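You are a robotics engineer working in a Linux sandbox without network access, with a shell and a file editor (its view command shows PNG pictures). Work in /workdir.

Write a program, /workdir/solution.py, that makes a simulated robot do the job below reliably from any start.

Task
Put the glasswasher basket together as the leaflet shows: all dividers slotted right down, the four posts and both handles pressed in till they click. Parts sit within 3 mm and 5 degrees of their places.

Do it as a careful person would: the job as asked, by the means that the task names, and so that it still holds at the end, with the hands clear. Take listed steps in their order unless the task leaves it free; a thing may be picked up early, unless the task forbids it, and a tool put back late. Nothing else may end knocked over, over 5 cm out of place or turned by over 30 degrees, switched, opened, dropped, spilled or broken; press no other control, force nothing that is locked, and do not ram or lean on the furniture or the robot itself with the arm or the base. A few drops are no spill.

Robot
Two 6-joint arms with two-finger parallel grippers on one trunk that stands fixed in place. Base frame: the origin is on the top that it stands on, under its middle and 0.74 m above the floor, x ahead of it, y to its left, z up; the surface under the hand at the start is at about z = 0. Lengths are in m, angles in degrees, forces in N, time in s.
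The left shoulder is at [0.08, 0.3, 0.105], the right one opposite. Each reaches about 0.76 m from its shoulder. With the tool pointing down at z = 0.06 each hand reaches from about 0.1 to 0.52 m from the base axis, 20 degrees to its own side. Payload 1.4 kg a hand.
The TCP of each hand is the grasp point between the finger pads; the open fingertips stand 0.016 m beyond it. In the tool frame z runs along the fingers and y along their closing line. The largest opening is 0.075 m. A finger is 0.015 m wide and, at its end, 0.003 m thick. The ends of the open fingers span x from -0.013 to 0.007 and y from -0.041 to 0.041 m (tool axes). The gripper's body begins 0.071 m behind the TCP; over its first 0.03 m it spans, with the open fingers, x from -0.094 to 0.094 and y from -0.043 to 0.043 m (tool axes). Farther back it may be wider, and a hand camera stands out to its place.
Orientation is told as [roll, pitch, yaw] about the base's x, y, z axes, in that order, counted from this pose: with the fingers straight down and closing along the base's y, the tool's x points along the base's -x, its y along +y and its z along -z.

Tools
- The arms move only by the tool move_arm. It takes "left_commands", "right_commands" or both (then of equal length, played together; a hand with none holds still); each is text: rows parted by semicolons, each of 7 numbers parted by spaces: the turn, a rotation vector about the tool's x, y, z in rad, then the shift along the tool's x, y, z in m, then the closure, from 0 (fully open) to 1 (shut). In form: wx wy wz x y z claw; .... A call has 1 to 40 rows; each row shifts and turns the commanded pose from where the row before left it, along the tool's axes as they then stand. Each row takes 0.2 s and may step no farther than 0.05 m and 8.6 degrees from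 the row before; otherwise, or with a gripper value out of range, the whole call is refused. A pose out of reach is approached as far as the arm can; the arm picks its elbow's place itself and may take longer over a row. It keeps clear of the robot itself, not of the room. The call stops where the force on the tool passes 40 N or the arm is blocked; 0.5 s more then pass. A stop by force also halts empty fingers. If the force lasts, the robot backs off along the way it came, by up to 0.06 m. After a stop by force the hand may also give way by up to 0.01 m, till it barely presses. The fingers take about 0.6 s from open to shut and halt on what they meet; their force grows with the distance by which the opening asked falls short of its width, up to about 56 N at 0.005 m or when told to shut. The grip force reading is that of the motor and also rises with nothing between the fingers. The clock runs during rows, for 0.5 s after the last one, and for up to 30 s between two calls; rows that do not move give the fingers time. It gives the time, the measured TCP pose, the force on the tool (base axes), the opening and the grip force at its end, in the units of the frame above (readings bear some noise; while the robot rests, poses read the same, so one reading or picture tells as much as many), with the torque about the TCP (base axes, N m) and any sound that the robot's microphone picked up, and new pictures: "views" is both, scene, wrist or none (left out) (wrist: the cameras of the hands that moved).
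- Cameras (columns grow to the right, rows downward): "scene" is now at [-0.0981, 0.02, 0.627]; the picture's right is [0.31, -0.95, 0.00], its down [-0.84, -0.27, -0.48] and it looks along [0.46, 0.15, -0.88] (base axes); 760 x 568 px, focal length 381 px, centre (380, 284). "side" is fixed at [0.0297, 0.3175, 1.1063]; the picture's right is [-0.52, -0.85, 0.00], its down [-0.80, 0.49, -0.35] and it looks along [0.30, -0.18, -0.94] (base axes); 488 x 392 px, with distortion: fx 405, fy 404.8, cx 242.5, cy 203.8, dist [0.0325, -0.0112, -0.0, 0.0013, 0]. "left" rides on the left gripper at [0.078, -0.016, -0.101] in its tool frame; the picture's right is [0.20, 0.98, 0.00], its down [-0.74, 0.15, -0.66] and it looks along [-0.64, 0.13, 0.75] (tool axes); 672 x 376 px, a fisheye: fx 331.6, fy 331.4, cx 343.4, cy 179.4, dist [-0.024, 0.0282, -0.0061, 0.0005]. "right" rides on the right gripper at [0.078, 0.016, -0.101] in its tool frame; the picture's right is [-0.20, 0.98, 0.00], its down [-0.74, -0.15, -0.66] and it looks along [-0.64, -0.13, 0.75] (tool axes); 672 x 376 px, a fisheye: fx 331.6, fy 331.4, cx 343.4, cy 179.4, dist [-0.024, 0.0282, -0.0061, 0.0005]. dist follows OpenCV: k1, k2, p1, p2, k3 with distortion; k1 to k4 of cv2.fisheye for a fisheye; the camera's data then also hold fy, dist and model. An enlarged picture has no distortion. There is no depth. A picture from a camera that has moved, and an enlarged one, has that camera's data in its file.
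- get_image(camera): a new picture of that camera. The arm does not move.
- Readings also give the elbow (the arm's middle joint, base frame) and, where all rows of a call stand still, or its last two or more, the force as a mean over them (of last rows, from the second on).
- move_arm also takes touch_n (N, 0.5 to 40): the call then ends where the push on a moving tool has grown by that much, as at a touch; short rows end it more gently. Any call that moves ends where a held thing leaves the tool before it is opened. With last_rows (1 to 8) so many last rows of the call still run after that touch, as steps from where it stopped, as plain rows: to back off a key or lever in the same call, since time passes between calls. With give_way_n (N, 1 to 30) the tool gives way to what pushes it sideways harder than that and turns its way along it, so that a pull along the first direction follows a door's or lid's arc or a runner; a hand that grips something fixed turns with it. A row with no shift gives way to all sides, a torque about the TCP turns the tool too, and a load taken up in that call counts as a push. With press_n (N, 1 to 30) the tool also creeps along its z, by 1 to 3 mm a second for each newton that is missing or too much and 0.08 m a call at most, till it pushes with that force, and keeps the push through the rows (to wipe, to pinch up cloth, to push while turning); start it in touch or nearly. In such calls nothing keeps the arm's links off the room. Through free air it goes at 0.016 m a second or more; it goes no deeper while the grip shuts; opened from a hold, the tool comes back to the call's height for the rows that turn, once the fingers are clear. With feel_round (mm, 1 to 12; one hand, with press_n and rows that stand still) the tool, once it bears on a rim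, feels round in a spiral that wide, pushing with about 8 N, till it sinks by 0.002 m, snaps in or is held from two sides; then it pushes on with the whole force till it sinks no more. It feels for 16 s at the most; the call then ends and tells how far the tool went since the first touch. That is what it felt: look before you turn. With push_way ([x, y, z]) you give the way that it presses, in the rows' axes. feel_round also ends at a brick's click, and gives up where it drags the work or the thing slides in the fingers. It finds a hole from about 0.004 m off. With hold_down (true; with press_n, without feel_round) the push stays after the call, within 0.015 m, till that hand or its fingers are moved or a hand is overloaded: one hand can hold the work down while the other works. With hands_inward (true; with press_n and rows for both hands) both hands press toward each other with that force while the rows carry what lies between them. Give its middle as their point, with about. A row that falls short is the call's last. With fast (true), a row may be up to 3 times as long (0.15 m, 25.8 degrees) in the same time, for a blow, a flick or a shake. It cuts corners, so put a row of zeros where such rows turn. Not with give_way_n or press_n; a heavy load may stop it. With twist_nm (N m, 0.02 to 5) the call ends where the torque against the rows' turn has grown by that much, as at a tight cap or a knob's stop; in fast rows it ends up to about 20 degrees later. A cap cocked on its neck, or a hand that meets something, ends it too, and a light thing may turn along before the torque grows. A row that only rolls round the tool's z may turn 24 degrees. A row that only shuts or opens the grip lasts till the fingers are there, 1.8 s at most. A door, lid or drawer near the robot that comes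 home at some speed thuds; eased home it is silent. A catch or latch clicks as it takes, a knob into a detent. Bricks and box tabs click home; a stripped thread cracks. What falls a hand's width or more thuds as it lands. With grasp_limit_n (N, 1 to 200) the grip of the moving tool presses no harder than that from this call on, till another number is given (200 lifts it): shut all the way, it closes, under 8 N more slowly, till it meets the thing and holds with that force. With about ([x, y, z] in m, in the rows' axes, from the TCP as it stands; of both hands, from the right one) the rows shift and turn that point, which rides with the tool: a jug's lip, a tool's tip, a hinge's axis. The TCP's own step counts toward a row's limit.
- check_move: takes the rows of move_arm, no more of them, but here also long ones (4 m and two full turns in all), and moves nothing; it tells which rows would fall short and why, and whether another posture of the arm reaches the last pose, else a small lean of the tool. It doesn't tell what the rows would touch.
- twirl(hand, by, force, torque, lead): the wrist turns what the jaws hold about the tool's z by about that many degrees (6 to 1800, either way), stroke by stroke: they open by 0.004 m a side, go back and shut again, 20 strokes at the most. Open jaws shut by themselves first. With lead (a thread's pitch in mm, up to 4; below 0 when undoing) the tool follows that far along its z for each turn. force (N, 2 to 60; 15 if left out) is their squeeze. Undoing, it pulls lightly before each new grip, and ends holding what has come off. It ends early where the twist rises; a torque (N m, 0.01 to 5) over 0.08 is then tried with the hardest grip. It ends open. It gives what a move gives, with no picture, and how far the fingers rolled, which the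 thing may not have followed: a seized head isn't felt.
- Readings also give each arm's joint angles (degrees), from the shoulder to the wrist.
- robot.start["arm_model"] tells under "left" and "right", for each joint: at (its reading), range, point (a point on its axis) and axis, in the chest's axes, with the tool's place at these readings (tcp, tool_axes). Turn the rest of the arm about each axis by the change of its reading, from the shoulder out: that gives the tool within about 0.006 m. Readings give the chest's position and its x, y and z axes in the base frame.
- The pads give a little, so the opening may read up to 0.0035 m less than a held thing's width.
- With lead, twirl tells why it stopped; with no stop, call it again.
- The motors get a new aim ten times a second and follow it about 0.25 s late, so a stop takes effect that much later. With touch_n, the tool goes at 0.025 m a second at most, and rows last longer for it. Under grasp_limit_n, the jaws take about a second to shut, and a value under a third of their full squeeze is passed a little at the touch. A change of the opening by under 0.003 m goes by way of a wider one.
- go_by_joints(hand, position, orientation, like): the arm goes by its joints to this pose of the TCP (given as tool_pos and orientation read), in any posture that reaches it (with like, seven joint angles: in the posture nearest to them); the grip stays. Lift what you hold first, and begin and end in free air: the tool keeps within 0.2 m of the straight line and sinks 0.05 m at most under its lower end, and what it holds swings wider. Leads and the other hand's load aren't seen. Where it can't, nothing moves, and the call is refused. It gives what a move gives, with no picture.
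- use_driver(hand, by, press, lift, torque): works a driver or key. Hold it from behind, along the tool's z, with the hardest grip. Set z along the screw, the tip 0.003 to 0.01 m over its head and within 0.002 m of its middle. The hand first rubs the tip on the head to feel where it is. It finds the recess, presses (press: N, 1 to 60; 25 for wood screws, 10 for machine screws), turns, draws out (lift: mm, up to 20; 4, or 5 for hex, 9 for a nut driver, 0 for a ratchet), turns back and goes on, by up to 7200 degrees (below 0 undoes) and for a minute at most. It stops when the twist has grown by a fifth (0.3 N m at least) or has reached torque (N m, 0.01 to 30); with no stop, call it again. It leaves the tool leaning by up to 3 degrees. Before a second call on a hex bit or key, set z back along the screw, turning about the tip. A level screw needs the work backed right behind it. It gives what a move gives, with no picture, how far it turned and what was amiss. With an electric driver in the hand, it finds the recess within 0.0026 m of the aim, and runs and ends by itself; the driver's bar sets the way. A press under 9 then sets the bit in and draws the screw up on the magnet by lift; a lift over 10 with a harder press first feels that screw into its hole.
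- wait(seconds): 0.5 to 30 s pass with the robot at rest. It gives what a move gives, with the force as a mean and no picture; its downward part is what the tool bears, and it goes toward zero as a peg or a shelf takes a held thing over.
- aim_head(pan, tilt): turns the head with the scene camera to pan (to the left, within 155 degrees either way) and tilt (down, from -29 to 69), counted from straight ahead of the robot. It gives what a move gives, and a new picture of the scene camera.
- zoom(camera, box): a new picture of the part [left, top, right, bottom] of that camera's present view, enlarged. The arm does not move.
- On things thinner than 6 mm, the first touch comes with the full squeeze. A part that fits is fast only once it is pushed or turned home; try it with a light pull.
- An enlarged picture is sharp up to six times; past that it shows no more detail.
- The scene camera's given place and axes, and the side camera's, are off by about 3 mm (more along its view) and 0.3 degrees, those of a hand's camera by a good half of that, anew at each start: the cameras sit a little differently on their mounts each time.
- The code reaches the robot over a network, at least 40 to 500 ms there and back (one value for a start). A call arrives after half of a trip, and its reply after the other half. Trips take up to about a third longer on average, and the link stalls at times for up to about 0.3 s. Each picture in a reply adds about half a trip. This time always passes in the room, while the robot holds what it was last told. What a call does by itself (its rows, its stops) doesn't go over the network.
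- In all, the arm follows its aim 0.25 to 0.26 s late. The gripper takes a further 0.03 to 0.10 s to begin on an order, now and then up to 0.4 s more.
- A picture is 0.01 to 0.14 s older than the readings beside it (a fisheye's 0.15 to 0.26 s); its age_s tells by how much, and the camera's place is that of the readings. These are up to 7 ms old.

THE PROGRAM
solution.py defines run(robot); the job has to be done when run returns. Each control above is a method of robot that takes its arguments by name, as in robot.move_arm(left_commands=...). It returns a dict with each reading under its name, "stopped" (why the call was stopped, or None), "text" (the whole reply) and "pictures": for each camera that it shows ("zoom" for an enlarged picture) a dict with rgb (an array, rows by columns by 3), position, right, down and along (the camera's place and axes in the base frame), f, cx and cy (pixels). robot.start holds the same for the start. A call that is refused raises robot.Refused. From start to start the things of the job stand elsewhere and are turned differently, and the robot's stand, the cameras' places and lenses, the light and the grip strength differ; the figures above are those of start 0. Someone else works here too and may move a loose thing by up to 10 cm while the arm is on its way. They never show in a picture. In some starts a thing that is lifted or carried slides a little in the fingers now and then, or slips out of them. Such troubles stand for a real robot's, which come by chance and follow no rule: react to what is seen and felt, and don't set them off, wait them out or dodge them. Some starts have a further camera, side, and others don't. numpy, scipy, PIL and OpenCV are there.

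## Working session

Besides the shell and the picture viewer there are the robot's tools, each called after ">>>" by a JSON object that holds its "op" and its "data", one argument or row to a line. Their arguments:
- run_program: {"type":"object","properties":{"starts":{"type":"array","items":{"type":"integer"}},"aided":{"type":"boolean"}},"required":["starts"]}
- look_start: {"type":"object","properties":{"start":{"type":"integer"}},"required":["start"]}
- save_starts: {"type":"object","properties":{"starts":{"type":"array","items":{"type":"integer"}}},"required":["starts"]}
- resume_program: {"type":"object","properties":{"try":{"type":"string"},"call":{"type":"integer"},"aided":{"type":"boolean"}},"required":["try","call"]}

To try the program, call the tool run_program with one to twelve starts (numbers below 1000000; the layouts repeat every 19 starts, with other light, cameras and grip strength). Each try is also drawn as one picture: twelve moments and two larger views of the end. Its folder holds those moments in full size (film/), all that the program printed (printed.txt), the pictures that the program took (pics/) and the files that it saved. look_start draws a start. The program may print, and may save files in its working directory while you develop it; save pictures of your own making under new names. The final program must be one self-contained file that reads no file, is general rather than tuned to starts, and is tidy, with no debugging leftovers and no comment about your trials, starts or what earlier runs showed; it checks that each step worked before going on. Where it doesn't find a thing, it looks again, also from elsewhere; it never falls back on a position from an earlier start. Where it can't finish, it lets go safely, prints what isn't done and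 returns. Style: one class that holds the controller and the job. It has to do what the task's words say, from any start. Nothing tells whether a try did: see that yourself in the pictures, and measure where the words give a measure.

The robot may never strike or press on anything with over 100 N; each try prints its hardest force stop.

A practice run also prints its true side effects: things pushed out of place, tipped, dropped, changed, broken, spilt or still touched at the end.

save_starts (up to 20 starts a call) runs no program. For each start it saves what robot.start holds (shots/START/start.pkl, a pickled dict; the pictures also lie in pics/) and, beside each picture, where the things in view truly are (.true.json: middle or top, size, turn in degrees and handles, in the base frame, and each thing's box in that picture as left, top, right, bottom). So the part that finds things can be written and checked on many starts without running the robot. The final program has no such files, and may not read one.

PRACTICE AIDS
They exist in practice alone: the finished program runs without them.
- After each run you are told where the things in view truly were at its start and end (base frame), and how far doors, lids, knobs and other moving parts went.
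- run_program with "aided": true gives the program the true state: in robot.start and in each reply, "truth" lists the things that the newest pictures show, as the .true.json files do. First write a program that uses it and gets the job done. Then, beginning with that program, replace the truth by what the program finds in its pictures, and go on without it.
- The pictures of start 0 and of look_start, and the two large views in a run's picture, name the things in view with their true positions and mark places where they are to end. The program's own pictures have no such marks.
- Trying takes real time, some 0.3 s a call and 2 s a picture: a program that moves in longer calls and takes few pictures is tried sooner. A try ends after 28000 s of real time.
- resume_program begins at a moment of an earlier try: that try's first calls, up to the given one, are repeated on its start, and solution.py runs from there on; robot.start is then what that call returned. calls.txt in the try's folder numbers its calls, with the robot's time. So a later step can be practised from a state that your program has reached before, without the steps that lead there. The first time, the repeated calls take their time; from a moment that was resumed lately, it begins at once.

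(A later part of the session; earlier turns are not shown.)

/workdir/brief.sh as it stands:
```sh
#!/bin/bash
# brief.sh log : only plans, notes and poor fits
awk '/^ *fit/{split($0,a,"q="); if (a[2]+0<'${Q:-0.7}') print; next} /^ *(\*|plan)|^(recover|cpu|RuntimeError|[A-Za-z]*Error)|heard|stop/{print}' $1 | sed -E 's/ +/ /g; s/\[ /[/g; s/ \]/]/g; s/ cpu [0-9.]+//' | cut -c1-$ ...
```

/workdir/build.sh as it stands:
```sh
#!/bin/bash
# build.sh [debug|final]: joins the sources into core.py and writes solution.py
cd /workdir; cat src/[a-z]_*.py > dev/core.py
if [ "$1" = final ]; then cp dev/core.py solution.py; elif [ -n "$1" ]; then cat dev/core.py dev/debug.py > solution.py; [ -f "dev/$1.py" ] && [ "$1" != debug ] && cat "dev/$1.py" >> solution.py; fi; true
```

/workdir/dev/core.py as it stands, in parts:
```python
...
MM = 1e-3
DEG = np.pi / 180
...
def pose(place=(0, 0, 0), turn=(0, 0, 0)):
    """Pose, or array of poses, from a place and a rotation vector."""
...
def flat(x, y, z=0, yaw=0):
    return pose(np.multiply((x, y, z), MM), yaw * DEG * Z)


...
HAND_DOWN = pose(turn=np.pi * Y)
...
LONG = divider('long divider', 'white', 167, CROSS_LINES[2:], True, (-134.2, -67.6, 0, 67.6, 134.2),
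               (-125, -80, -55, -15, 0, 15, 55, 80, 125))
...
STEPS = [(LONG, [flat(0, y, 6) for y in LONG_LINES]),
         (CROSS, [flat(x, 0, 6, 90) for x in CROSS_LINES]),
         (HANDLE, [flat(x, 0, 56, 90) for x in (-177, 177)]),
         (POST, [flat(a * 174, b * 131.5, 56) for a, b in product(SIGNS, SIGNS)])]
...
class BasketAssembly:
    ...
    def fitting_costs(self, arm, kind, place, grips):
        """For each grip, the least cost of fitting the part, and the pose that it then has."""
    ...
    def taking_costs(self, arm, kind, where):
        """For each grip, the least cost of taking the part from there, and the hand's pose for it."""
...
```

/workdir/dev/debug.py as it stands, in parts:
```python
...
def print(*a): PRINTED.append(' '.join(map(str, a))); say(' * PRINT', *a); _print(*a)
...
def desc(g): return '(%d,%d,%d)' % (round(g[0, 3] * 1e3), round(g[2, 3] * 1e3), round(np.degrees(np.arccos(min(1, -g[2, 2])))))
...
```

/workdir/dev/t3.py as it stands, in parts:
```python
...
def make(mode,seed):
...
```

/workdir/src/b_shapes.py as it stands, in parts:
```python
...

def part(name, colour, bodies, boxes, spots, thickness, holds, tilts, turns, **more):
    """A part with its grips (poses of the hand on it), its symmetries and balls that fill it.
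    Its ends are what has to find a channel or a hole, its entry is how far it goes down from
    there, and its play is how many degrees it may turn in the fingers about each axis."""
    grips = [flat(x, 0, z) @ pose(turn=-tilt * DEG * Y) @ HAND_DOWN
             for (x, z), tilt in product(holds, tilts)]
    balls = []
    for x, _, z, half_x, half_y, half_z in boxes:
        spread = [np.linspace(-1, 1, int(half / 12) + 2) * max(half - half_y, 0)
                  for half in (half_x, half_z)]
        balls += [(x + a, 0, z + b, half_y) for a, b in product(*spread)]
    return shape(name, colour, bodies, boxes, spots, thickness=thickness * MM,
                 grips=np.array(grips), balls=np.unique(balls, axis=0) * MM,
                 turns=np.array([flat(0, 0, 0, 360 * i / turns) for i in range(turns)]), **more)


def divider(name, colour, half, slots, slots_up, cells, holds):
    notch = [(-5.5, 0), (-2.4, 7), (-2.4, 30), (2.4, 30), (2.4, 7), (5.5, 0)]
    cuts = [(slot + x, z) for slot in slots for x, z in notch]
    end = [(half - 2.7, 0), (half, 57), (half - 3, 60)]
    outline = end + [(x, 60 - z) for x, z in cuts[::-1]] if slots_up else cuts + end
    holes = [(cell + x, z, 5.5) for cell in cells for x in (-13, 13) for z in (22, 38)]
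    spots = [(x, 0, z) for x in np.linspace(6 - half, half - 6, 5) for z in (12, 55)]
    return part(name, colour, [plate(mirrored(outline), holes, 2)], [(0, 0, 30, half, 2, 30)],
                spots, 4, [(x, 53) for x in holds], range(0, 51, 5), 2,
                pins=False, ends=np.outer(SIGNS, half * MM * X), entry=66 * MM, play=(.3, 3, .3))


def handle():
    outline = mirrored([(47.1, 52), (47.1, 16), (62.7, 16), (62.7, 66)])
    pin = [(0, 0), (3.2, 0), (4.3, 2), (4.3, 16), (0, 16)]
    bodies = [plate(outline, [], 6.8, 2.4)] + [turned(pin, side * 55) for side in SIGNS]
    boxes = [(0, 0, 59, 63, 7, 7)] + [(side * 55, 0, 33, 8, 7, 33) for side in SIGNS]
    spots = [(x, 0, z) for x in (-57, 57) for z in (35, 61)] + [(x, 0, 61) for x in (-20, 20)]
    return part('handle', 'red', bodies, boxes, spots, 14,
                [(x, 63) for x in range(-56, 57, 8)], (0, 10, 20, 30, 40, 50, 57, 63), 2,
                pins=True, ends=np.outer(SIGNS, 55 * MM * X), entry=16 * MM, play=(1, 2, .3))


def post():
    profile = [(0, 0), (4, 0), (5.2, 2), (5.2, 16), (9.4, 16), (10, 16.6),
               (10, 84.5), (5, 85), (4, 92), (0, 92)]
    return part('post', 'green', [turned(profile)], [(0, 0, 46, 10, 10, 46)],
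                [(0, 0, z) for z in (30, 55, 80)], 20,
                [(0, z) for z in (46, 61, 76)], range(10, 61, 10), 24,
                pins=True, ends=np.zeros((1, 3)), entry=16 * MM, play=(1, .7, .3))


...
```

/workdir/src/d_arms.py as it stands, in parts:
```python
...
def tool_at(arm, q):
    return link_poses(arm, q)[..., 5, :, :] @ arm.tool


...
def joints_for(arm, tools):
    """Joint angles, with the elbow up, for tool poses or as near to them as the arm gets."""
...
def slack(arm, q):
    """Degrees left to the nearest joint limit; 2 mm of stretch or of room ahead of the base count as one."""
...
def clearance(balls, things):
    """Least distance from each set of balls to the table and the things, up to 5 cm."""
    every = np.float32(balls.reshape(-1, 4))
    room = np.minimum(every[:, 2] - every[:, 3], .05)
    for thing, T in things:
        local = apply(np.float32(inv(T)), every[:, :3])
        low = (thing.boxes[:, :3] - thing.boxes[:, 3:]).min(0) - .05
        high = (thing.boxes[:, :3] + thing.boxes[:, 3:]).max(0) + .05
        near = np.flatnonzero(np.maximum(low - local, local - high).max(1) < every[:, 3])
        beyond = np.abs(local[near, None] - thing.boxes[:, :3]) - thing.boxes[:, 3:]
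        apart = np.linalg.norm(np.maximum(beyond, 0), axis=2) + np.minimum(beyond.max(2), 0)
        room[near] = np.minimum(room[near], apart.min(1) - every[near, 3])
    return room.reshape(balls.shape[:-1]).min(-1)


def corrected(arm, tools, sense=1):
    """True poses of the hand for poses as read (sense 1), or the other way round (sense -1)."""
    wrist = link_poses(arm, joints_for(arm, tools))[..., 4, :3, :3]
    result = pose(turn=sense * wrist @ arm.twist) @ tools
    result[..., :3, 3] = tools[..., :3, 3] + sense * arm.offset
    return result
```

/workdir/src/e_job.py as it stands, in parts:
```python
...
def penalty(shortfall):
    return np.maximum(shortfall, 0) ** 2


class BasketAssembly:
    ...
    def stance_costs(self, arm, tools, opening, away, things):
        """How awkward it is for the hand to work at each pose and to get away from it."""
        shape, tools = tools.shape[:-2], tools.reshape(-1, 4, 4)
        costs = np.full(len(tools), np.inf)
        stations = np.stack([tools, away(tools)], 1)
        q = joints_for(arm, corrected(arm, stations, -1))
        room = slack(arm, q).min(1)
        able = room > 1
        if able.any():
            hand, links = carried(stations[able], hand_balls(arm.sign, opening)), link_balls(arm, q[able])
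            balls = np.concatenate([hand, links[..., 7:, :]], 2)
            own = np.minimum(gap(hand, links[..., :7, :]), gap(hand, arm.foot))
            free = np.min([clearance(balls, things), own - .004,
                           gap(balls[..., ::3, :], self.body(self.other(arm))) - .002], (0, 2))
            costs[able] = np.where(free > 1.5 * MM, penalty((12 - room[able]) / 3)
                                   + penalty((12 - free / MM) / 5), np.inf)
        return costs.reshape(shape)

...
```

```bash
cd /workdir/dev && cat > t5.py <<'E'
from t4 import *
for seed in (3,8):
    s,job=make('16',seed); pan=job.pans[0]; print('seed',seed,[(a.twist/DEG,a.offset*1e3) for a in job.arms])
    kind=LONG; places=STEPS[0][1]
    for src in [pan.pose@T for k,T in pan.parts if k is kind]:
        c=job.taking_costs(job.arms[0],kind,src)[0]; print('take',src[:3,3],[(desc(g),round(x,1)) for g,x in zip(kind.grips,c) if x<8][:40])
    for pl in places:
      for arm in job.arms:
        c=job.fitting_costs(arm,kind,pl,kind.grips)[0]; print('put',arm.side,pl[:3,3],[(desc(kind.grips[i]),round(c[i],1)) for i in np.argsort(c)[:6]], 'n',np.isfinite(c).sum(), 'maxtilt',[(desc(kind.grips[i]),round(c[i],1)) for i in np.flatnonzero(np.isfinite(c)) if kind.grips[i][0,3]<-.05][-8:])
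E
OMP_NUM_THREADS=1 python3 t5.py | sed 's/np.float64//g; s/np.float32//g' | tr -d "'" | cut -c1-520
```

```text
seed 3 [(array([ 3.47 , -4.345,  0.711]), array([-2.271, -1.811, -0.862])), (array([-3.434, -0.394, -1.471]), array([13.292,  0.903, -1.411]))]
take [0.613 0.296 0.004] [((-125,53,20), (3.5)), ((-125,53,25), (2.2)), ((-125,53,30), (2.2)), ((-125,53,35), (2.2)), ((-125,53,40), (2.2)), ((-125,53,45), (2.2)), ((-125,53,50), (2.2)), ((-80,53,25), (4.4)), ((-80,53,30), (1.3)), ((-80,53,35), (1.3)), ((-80,53,40), (1.3)), ((-80,53,45), (1.3)), ((-80,53,50), (1.3)), ((-55,53,30), (3.5)), ((-55,53,35), (0.9)), ((-55,53,40), (0.9)), ((-55,53,45), (0.9)), ((-55,53,50), (0.9)), ((-15,53,40), (0.7)), ((0,53,40), (2.9))]
take [0.643 0.336 0.004] [((-125,53,30), (4.5)), ((-125,53,35), (2.2)), ((-125,53,40), (2.2)), ((-125,53,45), (2.2)), ((-125,53,50), (2.2)), ((-80,53,40), (1.4)), ((-80,53,45), (1.3)), ((-80,53,50), (1.3)), ((-55,53,40), (6.3)), ((-55,53,45), (0.9)), ((-55,53,50), (0.9))]
put left [ 0.    -0.042  0.006] [((15,53,30), (3.4)), ((15,53,35), (3.5)), ((15,53,40), (3.8)), ((15,53,25), (3.8)), ((0,53,35), (3.9)), ((0,53,30), (4.1))] n 56 maxtilt [((-80,53,30), (21.8)), ((-55,53,5), (18.4)), ((-55,53,10), (16.0)), ((-55,53,15), (14.3)), ((-55,53,20), (13.2)), ((-55,53,25), (12.8)), ((-55,53,30), (13.0)), ((-55,53,35), (14.0))]
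put right [ 0.    -0.042  0.006] [((-15,53,35), (4.7)), ((15,53,40), (4.8)), ((0,53,40), (4.9)), ((-15,53,40), (6.2)), ((-55,53,30), (6.3)), ((-55,53,35), (7.3))] n 25 maxtilt [((-80,53,30), (9.2)), ((-80,53,35), (9.4)), ((-80,53,40), (9.3)), ((-80,53,45), (9.6)), ((-80,53,50), (9.7)), ((-55,53,25), (8.3)), ((-55,53,30), (6.3)), ((-55,53,35), (7.3))]
put left [0.    0.042 0.006] [((55,53,40), (4.8)), ((55,53,35), (6.4)), ((15,53,40), (6.4)), ((80,53,40), (6.9)), ((80,53,35), (7.6)), ((15,53,35), (8.2))] n 21 maxtilt []
put right [0.    0.042 0.006] [((-15,53,35), (2.7)), ((-15,53,30), (2.9)), ((0,53,35), (3.0)), ((15,53,40), (3.0)), ((0,53,30), (3.2)), ((0,53,40), (3.7))] n 30 maxtilt [((-80,53,35), (6.6)), ((-80,53,40), (6.9)), ((-80,53,45), (7.6)), ((-80,53,50), (8.1)), ((-55,53,20), (4.5)), ((-55,53,25), (5.0)), ((-55,53,30), (5.1)), ((-55,53,35), (5.3))]
seed 8 [(array([-2.955, -2.272, -2.314]), array([-1.406, -9.25 , -0.756])), (array([-1.627,  1.519,  1.627]), array([ 5.569,  3.07 , -0.212]))]
take [0.613 0.296 0.004] [((-125,53,15), (7.1)), ((-125,53,20), (2.2)), ((-125,53,25), (2.2)), ((-125,53,30), (2.2)), ((-125,53,35), (2.2)), ((-125,53,40), (2.2)), ((-125,53,45), (2.2)), ((-125,53,50), (2.2)), ((-80,53,25), (1.7)), ((-80,53,30), (1.3)), ((-80,53,35), (1.3)), ((-80,53,40), (1.3)), ((-80,53,45), (1.3)), ((-80,53,50), (1.3)), ((-55,53,30), (1.1)), ((-55,53,35), (0.9)), ((-55,53,40), (0.9)), ((-55,53,45), (0.9)), ((-55,53,50), (0.9)), ((-15,53,35), (2.8)), ((-15,53,40), (0.7)), ((0,53,40), (0.6)), ((15
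take [0.643 0.336 0.004] [((-125,53,30), (2.5)), ((-125,53,35), (2.2)), ((-125,53,40), (2.2)), ((-125,53,45), (2.2)), ((-125,53,50), (2.2)), ((-80,53,35), (3.9)), ((-80,53,40), (1.3)), ((-80,53,45), (1.3)), ((-80,53,50), (1.3)), ((-55,53,40), (2.1)), ((-55,53,45), (0.9)), ((-55,53,50), (0.9))]
put left [ 0.    -0.042  0.006] [((15,53,25), (3.2)), ((15,53,30), (3.3)), ((15,53,35), (3.5)), ((0,53,30), (3.6)), ((0,53,25), (3.6)), ((15,53,20), (3.7))] n 74 maxtilt [((-55,53,0), (17.1)), ((-55,53,5), (15.2)), ((-55,53,10), (12.9)), ((-55,53,15), (11.4)), ((-55,53,20), (10.4)), ((-55,53,25), (10.0)), ((-55,53,30), (10.1)), ((-55,53,35), (10.8))]
put right [ 0.    -0.042  0.006] [((15,53,40), (4.6)), ((-15,53,35), (4.7)), ((0,53,35), (4.8)), ((0,53,40), (4.9)), ((-55,53,25), (6.2)), ((-15,53,40), (6.2))] n 29 maxtilt [((-80,53,35), (9.4)), ((-80,53,40), (9.3)), ((-80,53,45), (9.6)), ((-80,53,50), (9.7)), ((-55,53,20), (14.4)), ((-55,53,25), (6.2)), ((-55,53,30), (6.3)), ((-55,53,35), (7.3))]
put left [0.    0.042 0.006] [((15,53,40), (3.6)), ((15,53,35), (4.0)), ((55,53,40), (4.8)), ((55,53,35), (4.9)), ((55,53,30), (4.9)), ((0,53,35), (5.0))] n 32 maxtilt [((-55,53,25), (18.1)), ((-55,53,30), (17.5)), ((-55,53,35), (17.6))]
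put right [0.    0.042 0.006] [((-15,53,35), (2.7)), ((0,53,30), (2.8)), ((-15,53,30), (2.9)), ((0,53,35), (3.0)), ((15,53,40), (3.0)), ((-15,53,25), (3.1))] n 35 maxtilt [((-80,53,40), (6.9)), ((-80,53,45), (7.6)), ((-80,53,50), (8.1)), ((-55,53,15), (9.3)), ((-55,53,20), (4.5)), ((-55,53,25), (5.0)), ((-55,53,30), (5.1)), ((-55,53,35), (5.3))]
```

```bash
cd /workdir && python3 - <<'E'
import sys; sys.path.insert(0,'/workdir/dev'); from ed import sub
sub('src/b_shapes.py', "def part(name, colour, bodies, boxes, spots, thickness, holds, tilts, turns, **more):", "def part(name, colour, bodies, boxes, spots, thickness, holds, turns, **more):",
"""    grips = [flat(x, 0, z) @ pose(turn=-tilt * DEG * Y) @ HAND_DOWN
             for (x, z), tilt in product(holds, tilts)]
""", """    grips = [flat(x, 0, z) @ pose(turn=-tilt * DEG * Y) @ HAND_DOWN for x, z, tilt in holds]
""",
"spots, 4, [(x, 53) for x in holds], range(0, 51, 5), 2,", "spots, 4, product(holds, [53], range(0, 51, 5)), 2,",
"""    return part('handle', 'red', bodies, boxes, spots, 14,
                [(x, 63) for x in range(-56, 57, 8)], (0, 10, 20, 30, 40, 50, 57, 63), 2,
""", """    holds = [*product(range(-56, 57, 8), [63], (0, 10, 20, 30, 40, 50, 57, 63)),
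             *product((-60, -66), [68], (55, 60, 65, 68))]
    return part('handle', 'red', bodies, boxes, spots, 14, holds, 2,
""",
"[(0, z) for z in (46, 61, 76)], range(10, 61, 10), 24,", "product([0], (46, 61, 76), range(10, 61, 10)), 24,")
sub('src/e_job.py', "able = room > 1\n", "able = room > .2\n",
"""            costs[able] = np.where(free > 1.5 * MM, penalty((12 - room[able]) / 3)
                                   + penalty((12 - free / MM) / 5), np.inf)
""", """            costs[able] = np.where(free > -3 * MM, penalty((12 - room[able]) / 3)
                                   + penalty((12 - free / MM) / 5) + penalty(2.5 - free / MM), np.inf)
""")
E
./build.sh; grep -h "snap" runs/020*/log.txt | grep -o "\[.*heard.*" | sed 's/.*\] \+\[/[/' | sort | uniq -c; grep -h -A14 "^fetch.*handle" runs/0{19,20}*/log.txt | grep " plan" | awk '{print $2,$3}' | sort | uniq -c; cd dev; OMP_NUM_THREADS=1 python3 t3.py 16 0 20 v | cut -d' ' -f1,6-
```

```text
     66 ['heard: snap']
      2 left (-16,63,20)
      1 left (-8,63,20)
      1 left (-8,63,30)
      1 left (-8,63,40)
      1 left (0,63,10)
      2 left (0,63,30)
      1 left (0,63,57)
      3 left (16,63,10)
      3 left (16,63,20)
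      1 left (16,63,50)
      3 left (16,63,63)
      1 left (24,63,40)
      1 left (24,63,63)
      1 left (8,63,20)
      1 left (8,63,50)
      1 left (8,63,57)
0 []
1 []
2 ['handl l(-66,68,65) 18.6']
3 ['long  l(-55,53,40) 26.7', 'handl FAIL1']
4 []
5 []
6 []
7 []
8 ['long  l(-55,53,40) 18.7', 'handl l(-66,68,65) 21.0']
9 []
10 []
11 []
12 []
13 ['long  l(-55,53,40) 29.1', 'handl FAIL1']
14 ['handl FAIL1']
15 []
16 []
17 ['handl l(-66,68,65) 17.1']
18 []
19 []
failed
```

```bash
cd /workdir && python3 - <<'E'
import glob,re,numpy as np
np.set_printoptions(precision=1,suppress=True,linewidth=200)
for f in sorted(glob.glob('runs/0[12][490]*/log.txt')):
    side=None; D={'l':[], 'r':[]}; p=None
    for l in open(f):
        m=re.match(r'  #\d+ ([lr]) .* p \[(.*?)\]',l)
        if m: side=m[1]; p=np.array(m[2].split(),float)
        if l.startswith('  hand'):
            v=np.array(re.sub(r'[\[\]]',' ',l[6:]).split(),float); D[side].append(np.r_[v,np.hypot(p[0]-60,abs(p[1])-300)])
    print(f[5:-8].ljust(18),*[ '%s %s'%(s,np.median(D[s],0)[:6]) for s in 'lr' if D[s]], 'far', max(D['l']+D['r'],key=lambda v:v[6]) if D['l'] else '')
E
```

```text
010_start1         l [ 1.8 -0.6  1.9 -5.5 -7.8 -0.1] r [-2.1 -1.2 -3.  -0.1  5.3  0.6] far [  2.   -0.6   1.9  -6.5  -8.2  -0.1 398.7]
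010_start17        l [-1.3  2.7 -3.3 -0.9  5.6 -5.6] r [-0.1  1.7  1.   1.9 -4.3 -5.2] far [ -1.2   2.7  -3.2  -0.9   6.3  -5.7 380.4]
010_start3         l [ 0.1 -1.9 -1.9 -6.4 -9.2  2.3] r [ 0.1  0.1  2.7  1.6  2.3 -3. ] far [ -0.    0.1   2.9  -0.3   3.9  -2.8 426.9]
014_start19        l [-1.5 -2.4  1.2 -3.2 -3.8  5. ] r [ 2.4  0.2 -1.9 -7.3 -3.  -5.2] far [ -1.4  -2.1   0.5  -2.    8.1   5.8 505.2]
014_start20        l [ 1.6 -0.7  2.  -6.3  0.3 -0.5] r [-2.  -1.4 -2.7 -5.6  7.9  2.3] far [ -1.1  -0.9  -0.8  -9.8   3.9   4.2 415. ]
014_start21        l [-1.5  0.5 -0.4 -2.7  1.6 -2.4] r [ 0.4 -2.4 -2.9 -9.   6.2  4.7] far [  0.5  -2.2  -0.6 -12.4  -4.4   9.4 460.7]
014_start23        l [ 1.7  1.6 -1.6  1.9  4.2  0.8] r [-2.1 -0.6  2.7  2.6 -0.6 -0.7] far [  1.4   2.4  -1.4   4.3   4.2  -8.7 400.2]
014_start24        l [-1.2 -0.6  1.7 -6.5  1.4 -1.2] r [-0.6  1.2  3.2 -7.1  1.3 -1.3] far [  0.3   1.2   3.5  -6.2   0.9  -7.  454.6]
014_start25        l [ 1.5  3.6 -1.5  5.2  7.9 -7.6] r [-0.4  0.1 -0.6 -4.5  0.6  1.5] far [ -0.3  -0.6  -0.7  -1.8   0.6   3.  462.4]
014_start26        l [ 1.5  3.   1.7  0.7  7.2 -6.9] r [-1.3  1.3  3.5 -1.1 -0.8 -0.9] far [ -0.3   0.1   3.2  -1.4   0.2  -1.4 515.1]
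014_start28        l [-0.3 -1.3  0.1 -7.9  2.3  0.5] r [ 0.6 -0.3  1.2 -4.7 -0.5 -3.2] far [  0.6  -0.9  -1.   -4.7   5.9   0.2 486.8]
014_start29        l [-0.  -1.5 -0.4 -1.9 -1.7  1.8] r [-0.   3.8 -0.6 -0.1 -9.6 -5.5] far [  0.5   2.1  -3.6  -1.   -6.3  -4.6 468.9]
014_start34        l [-0.1  0.8 -0.6  1.6 -1.5 -0.9] r [-3.3 -0.2 -1.6 -6.2  4.7  2.3] far [ -3.4  -1.1  -1.1  -5.8  -1.9   4.6 473.6]
014_start35        l [-1.1  2.2  0.2 -3.8  9.6 -4.8] r [-0.9 -1.3 -1.3 -7.1  8.1  2. ] far [ -1.4   1.5   1.9  -2.6   5.6  -7.2 638.6]
014_start37        l [ 0.5 -1.5 -0.3  0.8 -2.5  2. ] r [-2.   3.   1.9  9.  -4.8 -7. ] far [ -0.5  -1.3  -0.7   3.1   3.3   1.2 366.3]
019_start19        l [-1.5 -2.4  1.  -3.5 -2.4  4.8] r [ 2.4 -0.  -2.  -8.6 -3.2 -5.9] far [ -1.5  -2.3   0.3  -2.2   8.1   5.5 503.3]
020_start123456    l [ 1.   0.2 -3.1 -0.8  0.5 -0.9] r [-1.4  1.4  2.6  4.  -4.8 -4.4] far [ -1.3   1.2   2.6   1.8  -4.3  -3.2 407.7]
020_start2026      l [ 1.4  1.4 -3.9  0.4  0.4 -4.5] r [-0.  -0.4 -4.3 -5.1  1.1 -2.4] far [  1.   -0.8  -4.5  -4.7  -0.8   1.5 455.3]
020_start23        l [ 1.6  1.6 -1.7  0.7  4.4  0.6] r [-1.7 -0.5  2.6  2.5 -0.3 -1.5] far [ -1.5  -0.3   2.5   2.8  -2.5   0.3 408.6]
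020_start24        l [-1.3 -0.6  1.7 -6.5  1.1 -1.2] r [-0.4  1.2  3.3 -7.1  1.7 -1.9] far [  0.6   1.4   3.2  -4.7   1.5  -8.1 455.2]
020_start25        l [ 1.4  3.6 -1.5  4.   7.8 -7.3] r [-0.5 -0.  -0.7 -4.8  0.8  2.6] far [ -0.2  -0.6  -0.7  -1.2   0.5   3.  461.9]
020_start28        l [-0.2 -1.2  0.1 -7.6  1.9  0.2] r [ 0.7 -0.2  1.  -4.1  0.5 -2.7] far [  0.1  -0.7  -0.1  -6.5   2.3  -0.2 491.5]
020_start34        l [-0.2  0.7 -0.6  1.5 -1.6 -0.9] r [-3.4 -0.4 -1.4 -5.1  5.   4.5] far [ -3.4  -1.1  -1.1  -5.5  -1.3   4.6 472.1]
020_start35        l [-1.1  2.2  0.6 -4.5  9.6 -3.1] r [-0.7 -1.5 -1.4 -6.3 11.   2.9] far [ -1.7   2.2   1.8  -5.1   4.7  -3.9 563.4]
020_start37        l [ 0.8 -1.3 -0.6  0.7 -3.1  0.2] r [-1.8  2.9  2.7  8.2 -3.8 -8.4] far [ -1.4   2.9   3.    5.3  -2.3  -9.5 478.7]
020_start4321      l [-1.1 -0.9 -1.6 -7.1  0.5  2. ] r [-1.3  0.8  3.5  0.3 -1.4 -1.4] far [ -1.3   1.    2.5   0.3   2.5  -1.2 414.3]
020_start500009    l [-1.1 -0.4  1.9  2.9  0.2 -0.2] r [-0.5  1.2  3.1 -0.4 -1.1 -0.2] far [  0.3   1.2   3.4   1.6  -1.8  -6.2 455.3]
020_start77777     l [ 0.1 -1.2 -0.5 -0.7 -5.2 -0.2] r [  0.4   3.6  -1.    0.5 -13.7  -9.2] far [  0.2   3.   -3.7  -2.   -5.2  -6.1 468.5]
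```

```bash
cd /workdir && python3 - <<'E'
import sys; sys.path.insert(0,'/workdir/dev'); from ed import sub
sub('src/e_job.py', ("        q = joints_for(arm, corrected(arm, stations, -1))\n", "        if able.any():"),
"""        targets = corrected(arm, stations, -1)
        q = joints_for(arm, targets)
        short = np.linalg.norm((tool_at(arm, q) - targets) * (.2, .2, .2, 1), axis=(2, 3))
        room = (slack(arm, q) - short / MM).min(1)
        able = room > -9
""")
E
./build.sh; cd dev; time OMP_NUM_THREADS=1 python3 t3.py 16 0 20 v | cut -d' ' -f1,6-
```

```text
0 []
1 []
2 ['handl l(-66,68,65) 18.6']
3 ['long  l(-55,53,40) 26.9', 'handl l(-66,68,65) 52.8']
4 []
5 []
6 []
7 []
8 ['long  l(-55,53,40) 18.8', 'handl l(-66,68,65) 21.1']
9 []
10 []
11 []
12 []
13 ['long  l(-55,53,40) 37.7 R', 'handl l(-66,68,65) 41.4']
14 ['handl l(-66,68,65) 31.2']
15 []
16 []
17 ['handl l(-66,68,65) 17.1']
18 []
19 []
failed
real	2m4.755s
user	3m44.825s
sys	0m4.830s
```

```bash
cd /workdir && ./build.sh debug && cp -r src src_016
```

```text
(no output)
```

>>> {"op": "run_program", "data": {
  "starts": [35,34,4321,54],
  "aided": true
}}

```text
start 35: the program ran to its end; ended at 812 s after 469 calls; force stops 0; side effects: none; picture: runs/022_start35/film.png
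truly, at the start (base frame, m): glasswasher basket middle [0.355, 0.132, 0.036], turned -142.0 degrees; long divider middle [0.643, 0.336, 0.034], turned -37.0 degrees; long divider middle [0.613, 0.296, 0.034], turned -37.0 degrees; cross divider middle [0.205, -0.097, 0.034], turned -139.0 degrees; cross divider middle [0.171, -0.126, 0.034], turned -139.0 degrees; cross divider middle [0.136, -0.155, 0.034], turned -139.0 degrees; cross divider middle [0.102, -0.185, 0.034], turned -139.0 degrees; stacking post middle [0.324, -0.236, 0.052], turned -139.0 degrees; stacking post middle [0.289, -0.265, 0.052], turned -139.0 degrees; stacking post middle [0.255, -0.294, 0.052], turned -139.0 degrees; stacking post middle [0.221, -0.324, 0.052], turned -139.0 degrees; basket handle middle [0.617, 0.443, 0.039], turned -127.0 degrees; basket handle middle [0.753, 0.341, 0.039], turned -127.0 degrees; basket post pan middle [0.181, -0.173, 0.012], turned -139.0 degrees; basket handle pan middle [0.652, 0.348, 0.012], turned -127.0 degrees; glasswasher basket leaflet middle [0.586, -0.09, 0.133], turned -134.0 degrees
truly, at the end (base frame, m): glasswasher basket middle [0.354, 0.132, 0.036], turned -142.0 degrees; long divider middle [0.38, 0.099, 0.036], turned 38.0 degrees; long divider middle [0.328, 0.165, 0.036], turned 38.0 degrees; cross divider middle [0.381, 0.153, 0.036], turned -142.0 degrees; cross divider middle [0.274, 0.069, 0.036], turned -142.0 degrees; cross divider middle [0.434, 0.195, 0.036], turned -142.0 degrees; cross divider middle [0.328, 0.111, 0.036], turned -142.0 degrees; stacking post middle [0.409, 0.343, 0.102], turned -37.0 degrees; stacking post middle [0.572, 0.137, 0.102], turned -66.0 degrees; stacking post middle [0.136, 0.127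, 0.102], turned -127.0 degrees; stacking post middle [0.299, -0.079, 0.102], turned -67.0 degrees; basket handle middle [0.493, 0.242, 0.089], turned -141.0 degrees; basket handle middle [0.215, 0.022, 0.089], turned -142.0 degrees; basket post pan middle [0.181, -0.174, 0.012], turned -139.0 degrees
Trying again: the left arm fell short
Trying again: the left arm fell short
seated 12

start 34: the program ran to its end; ended at 750 s after 408 calls; force stops 0; side effects: none; picture: runs/022_start34/film.png
truly, at the start (base frame, m): glasswasher basket middle [0.306, -0.01, 0.036], turned -89.0 degrees; long divider middle [0.375, 0.338, 0.034], turned -3.0 degrees; long divider middle [0.372, 0.288, 0.034], turned -3.0 degrees; cross divider middle [0.349, -0.273, 0.034], turned -93.0 degrees; cross divider middle [0.347, -0.318, 0.034], turned -93.0 degrees; cross divider middle [0.344, -0.363, 0.034], turned -93.0 degrees; cross divider middle [0.341, -0.408, 0.034], turned -93.0 degrees; stacking post middle [0.532, -0.284, 0.052], turned -93.0 degrees; stacking post middle [0.529, -0.328, 0.052], turned -93.0 degrees; stacking post middle [0.527, -0.373, 0.052], turned -93.0 degrees; stacking post middle [0.524, -0.418, 0.052], turned -93.0 degrees; basket handle middle [0.294, 0.412, 0.039], turned -93.0 degrees; basket handle middle [0.463, 0.403, 0.039], turned -93.0 degrees; basket handle pan middle [0.376, 0.353, 0.012], turned -93.0 degrees; basket post pan middle [0.388, -0.343, 0.012], turned -93.0 degrees; glasswasher basket leaflet middle [0.629, 0.002, 0.133], turned -90.0 degrees
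truly, at the end (base frame, m): glasswasher basket middle [0.305, -0.011, 0.036], turned -89.0 degrees; long divider middle [0.347, -0.01, 0.036], turned -89.0 degrees; long divider middle [0.263, -0.011, 0.036], turned -89.0 degrees; cross divider middle [0.305, -0.045, 0.036], turned -89.0 degrees; cross divider middle [0.304, 0.091, 0.036], turned -89.0 degrees; cross divider middle [0.306, -0.112, 0.036], turned -89.0 degrees; cross divider middle [0.305, 0.023, 0.036], turned -89.0 degrees; stacking post middle [0.171, 0.161, 0.102], turned 1.0 degrees; stacking post middle [0.176, -0.186, 0.102], turned -74.0 degrees; stacking post middle [0.434, 0.165, 0.102], turned 0.0 degrees; stacking post middle [0.439, -0.183, 0.102], turned -90.0 degrees; basket handle middle [0.307, -0.188, 0.089], turned -89.0 degrees; basket handle middle [0.303, 0.166, 0.089], turned -89.0 degrees; basket handle pan middle [0.376, 0.356, 0.012], turned -93.0 degrees; basket post pan middle [0.388, -0.345, 0.012], turned -93.0 degrees
seated 12

start 4321: the program ran to its end; ended at 786 s after 462 calls; force stops 0; side effects: none; picture: runs/022_start4321/film.png
truly, at the start (base frame, m): glasswasher basket middle [0.288, 0.053, 0.036], turned -90.0 degrees; long divider middle [0.325, 0.398, 0.034], turned 8.0 degrees; long divider middle [0.333, 0.348, 0.034], turned 8.0 degrees; cross divider middle [0.292, -0.212, 0.034], turned -91.0 degrees; cross divider middle [0.291, -0.257, 0.034], turned -91.0 degrees; cross divider middle [0.29, -0.302, 0.034], turned -91.0 degrees; cross divider middle [0.289, -0.347, 0.034], turned -91.0 degrees; stacking post middle [0.475, -0.217, 0.052], turned -91.0 degrees; stacking post middle [0.474, -0.262, 0.052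], turned -91.0 degrees; stacking post middle [0.473, -0.307, 0.052], turned -91.0 degrees; stacking post middle [0.471, -0.352, 0.052], turned -91.0 degrees; basket handle middle [0.231, 0.455, 0.039], turned -82.0 degrees; basket handle middle [0.399, 0.479, 0.039], turned -82.0 degrees; basket post pan middle [0.333, -0.281, 0.012], turned -91.0 degrees; basket handle pan middle [0.323, 0.413, 0.012], turned -82.0 degrees; glasswasher basket leaflet middle [0.575, 0.05, 0.133], turned -90.0 degrees
truly, at the end (base frame, m): glasswasher basket middle [0.286, 0.052, 0.036], turned -90.0 degrees; long divider middle [0.243, 0.052, 0.036], turned -90.0 degrees; long divider middle [0.328, 0.053, 0.036], turned -90.0 degrees; cross divider middle [0.286, -0.049, 0.036], turned -90.0 degrees; cross divider middle [0.285, 0.153, 0.036], turned -90.0 degrees; cross divider middle [0.285, 0.086, 0.036], turned -90.0 degrees; cross divider middle [0.286, 0.019, 0.036], turned -90.0 degrees; stacking post middle [0.155, -0.122, 0.102], turned -166.0 degrees; stacking post middle [0.418, -0.121, 0.102], turned -90.0 degrees; stacking post middle [0.154, 0.226, 0.102], turned 75.0 degrees; stacking post middle [0.417, 0.227, 0.102], turned -74.0 degrees; basket handle middle [0.287, -0.125, 0.089], turned -90.0 degrees; basket handle middle [0.285, 0.229, 0.089], turned -90.0 degrees; basket post pan middle [0.333, -0.281, 0.012], turned -91.0 degrees; basket handle pan middle [0.323, 0.412, 0.012], turned -82.0 degrees
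seated 12

start 54: the program ran to its end; ended at 735 s after 443 calls; force stops 0; side effects: none; picture: runs/022_start54/film.png
truly, at the start (base frame, m): glasswasher basket middle [0.355, 0.132, 0.036], turned -142.0 degrees; long divider middle [0.643, 0.336, 0.034], turned -37.0 degrees; long divider middle [0.613, 0.296, 0.034], turned -37.0 degrees; cross divider middle [0.205, -0.097, 0.034], turned -139.0 degrees; cross divider middle [0.171, -0.126, 0.034], turned -139.0 degrees; cross divider middle [0.136, -0.155, 0.034], turned -139.0 degrees; cross divider middle [0.102, -0.185, 0.034], turned -139.0 degrees; stacking post middle [0.324, -0.236, 0.052], turned -139.0 degrees; stacking post middle [0.289, -0.265, 0.052], turned -139.0 degrees; stacking post middle [0.255, -0.294, 0.052], turned -139.0 degrees; stacking post middle [0.221, -0.324, 0.052], turned -139.0 degrees; basket handle middle [0.617, 0.443, 0.039], turned -127.0 degrees; basket handle middle [0.753, 0.341, 0.039], turned -127.0 degrees; basket post pan middle [0.181, -0.173, 0.012], turned -139.0 degrees; basket handle pan middle [0.652, 0.348, 0.012], turned -127.0 degrees; glasswasher basket leaflet middle [0.586, -0.09, 0.133], turned -134.0 degrees
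truly, at the end (base frame, m): glasswasher basket middle [0.355, 0.132, 0.036], turned -142.0 degrees; long divider middle [0.381, 0.098, 0.036], turned 38.0 degrees; long divider middle [0.329, 0.165, 0.036], turned 38.0 degrees; cross divider middle [0.381, 0.153, 0.036], turned -142.0 degrees; cross divider middle [0.435, 0.194, 0.036], turned -142.0 degrees; cross divider middle [0.275, 0.069, 0.036], turned -142.0 degrees; cross divider middle [0.328, 0.111, 0.036], turned -142.0 degrees; stacking post middle [0.41, 0.343, 0.102], turned -37.0 degrees; stacking post middle [0.573, 0.137, 0.102], turned -67.0 degrees; stacking post middle [0.137, 0.127, 0.102], turned -125.0 degrees; stacking post middle [0.3, -0.079, 0.102], turned -67.0 degrees; basket handle middle [0.494, 0.242, 0.089], turned -141.0 degrees; basket handle middle [0.216, 0.022, 0.089], turned -142.0 degrees; basket post pan middle [0.185, -0.17, 0.012], turned -140.0 degrees
seated 12
```

```bash
cd /workdir; cat dev/brief.sh; grep -n -B4 -A3 "PRINT Try" runs/022_start35/log.txt | cut -c1-420; grep -n "plan" runs/022_start35/log.txt runs/022_start54/log.txt | cut -d: -f3- | cut -c1-120
```

```text
145-  #99 l t=172 n=1 p [  74.5 -174.6   93.1] lag [-3.21 -4.25  0.39] [-0.84 -0.1   0.04] F [0.6, 4.2, -1.1] w 0.0278 q [ 92.  29.  77.  48. 111.  38.]  
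146-   fit 39 cross  q=0.78 [0.78] [667] [-0.1  0.   0.2  0.7  0.2  0.1] cpu 0.08
147-  hand [-0.94  3.07 -0.85] [  6.1   16.92 -12.18]
148-  #101 l t=174 n=3 p [  76.2 -186.8   83.4] lag [  3.25  -2.39 -13.7 ] [ 0.3  -0.02 -0.14] F [0.3, 2.2, 0.9] w 0.0278 q [ 92.  31.  77.  44. 111.  38.]  ["left hand out of reach, approached as far as the arm can: row 3 (row 3: the arm would meet the robot's body; short by 0.006 m and 0.0 degrees)"]
149: * PRINT Trying again: the left arm fell short
150-recover #101
151-  #102 l t=176 n=6 p [  77.6 -185.6  134.4] lag [-1.4 -1.2  9. ] [-0.19  0.06 -0.01] F [0.0, 3.3, -2.5] w 0.0278 q [ 92.  31.  65.  56. 111.  38.]  
152-park #102 left
--
167-   fit 43 cross  q=0.83 [0.83] [646] [-0.1  0.2  0.1  1.  -0.1  1. ] cpu 0.10
168-  hand [-1.02  3.18 -0.01] [ 5.5  16.52 -9.83]
169-  #114 l t=199 n=2 p [  80.8 -184.8   77. ] lag [ 2.65  0.01 -0.36] [-0.59 -0.19  0.05] F [-0.6, -4.0, 1.4] w 0.0278 q [ 88.  44.  54.  66. 101.  37.]  
170-  #115 l t=200 n=1 p [  80.9 -184.8   76.9] lag [ 4.77  0.42 -9.45] [-0.03 -0.07  0.38] F [-0.7, -3.7, 1.5] w 0.0278 q [ 88.  44.  54.  66. 101.  37.]  ["left hand out of reach, approached as far as the arm can: row 1 (row 1: the arm would meet the robot's body; short by 0.01 m and 1.0 degrees)"]
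171: * PRINT Trying again: the left arm fell short
172-recover #115
173-  #116 l t=202 n=6 p [  81.5 -185.4  139.9] lag [-0.6  0.6 -3. ] [ 1.25  0.07 -0.04] F [-0.2, 6.0, -2.5] w 0.0278 q [ 88.  49.  30.  84. 100.  37.]  
174-park #116 left
  plan left (-15,53,40) cost 6.0 [640.56 340.07   4.15] to [ 0.  42.2  6. ]  cpu 0.7
  plan left (0,53,35) cost 4.4 [611.21 300.37   4.16] to [  0.  -42.2   6. ]  cpu 0.3
  plan left (-18,53,30) cost 4.3 [ 100.47 -181.23    3.95] to [33.8  0.   6. ]  cpu 1.3
  plan left (-18,53,15) cost 5.4 [ 100.49 -181.25    3.93] to [-101.4    0.     6. ]  cpu 1.3
  plan left (-85,53,5) cost 8.3 [ 100.51 -181.24    3.91] to [33.8  0.   6. ]  cpu 1.3
  plan left (9,53,15) cost 2.3 [ 168.5  -122.53    3.91] to [101.4   0.    6. ]  cpu 1.2
  plan left (9,53,15) cost 2.3 [202.58 -93.05   3.9 ] to [-33.8   0.    6. ]  cpu 0.9
  plan left (9,53,15) cost 2.3 [ 134.31 -151.84    3.85] to [-101.4    0.     6. ]  cpu 0.3
  plan left (0,63,50) cost 4.2 [615.77 448.04   5.52] to [-177.    0.   56.]  cpu 1.0
  plan left (-60,68,65) cost 12.2 [752.84 346.09   5.46] to [177.   0.  56.]  cpu 0.5
  plan left (0,76,50) cost 9.4 [ 287.11 -261.95    5.99] to [-174.   131.5   56. ]  cpu 2.7
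  plan right (0,61,20) cost 5.4 [ 252.86 -291.15    5.98] to [ 174.  -131.5   56. ]  cpu 2.7
  plan left (0,76,40) cost 4.5 [ 321.14 -232.43    5.95] to [-174.  -131.5   56. ]  cpu 1.5
  plan right (0,76,20) cost 3.4 [ 218.52 -320.64    5.96] to [174.  131.5  56. ]  cpu 1.0
  plan left (-15,53,40) cost 6.6 [643.58 333.63   4.15] to [  0.  -42.2   6. ]  cpu 0.6
  plan left (15,53,40) cost 4.5 [616.07 296.28   4.18] to [ 0.  42.2  6. ]  cpu 0.4
  plan left (-85,53,10) cost 8.7 [ 103.93 -187.86    3.96] to [-33.8   0.    6. ]  cpu 1.4
  plan left (9,53,15) cost 2.3 [207.16 -99.11   3.93] to [33.8  0.   6. ]  cpu 0.9
  plan left (9,53,20) cost 2.1 [ 174.79 -126.65    3.91] to [101.4   0.    6. ]  cpu 0.7
  plan left (9,53,20) cost 2.1 [ 140.4  -155.6     3.89] to [-101.4    0.     6. ]  cpu 0.6
  plan left (-8,63,50) cost 4.3 [621.34 444.92   5.49] to [177.   0.  56.]  cpu 0.7
  plan left (-66,68,65) cost 14.5 [759.62 344.34   5.4 ] to [-177.    0.   56.]  cpu 0.5
  plan left (0,76,50) cost 9.4 [ 292.95 -266.61    5.99] to [ 174.  -131.5   56. ]  cpu 3.0
  plan right (0,61,20) cost 5.0 [ 258.31 -295.43    6.01] to [-174.   131.5   56. ]  cpu 2.3
  plan left (0,76,40) cost 4.5 [ 327.1  -238.23    5.91] to [174.  131.5  56. ]  cpu 1.8
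  plan right (0,76,20) cost 3.4 [ 222.93 -324.47    6.  ] to [-174.  -131.5   56. ]  cpu 1.1cat: dev/brief.sh: No such file or directory
```

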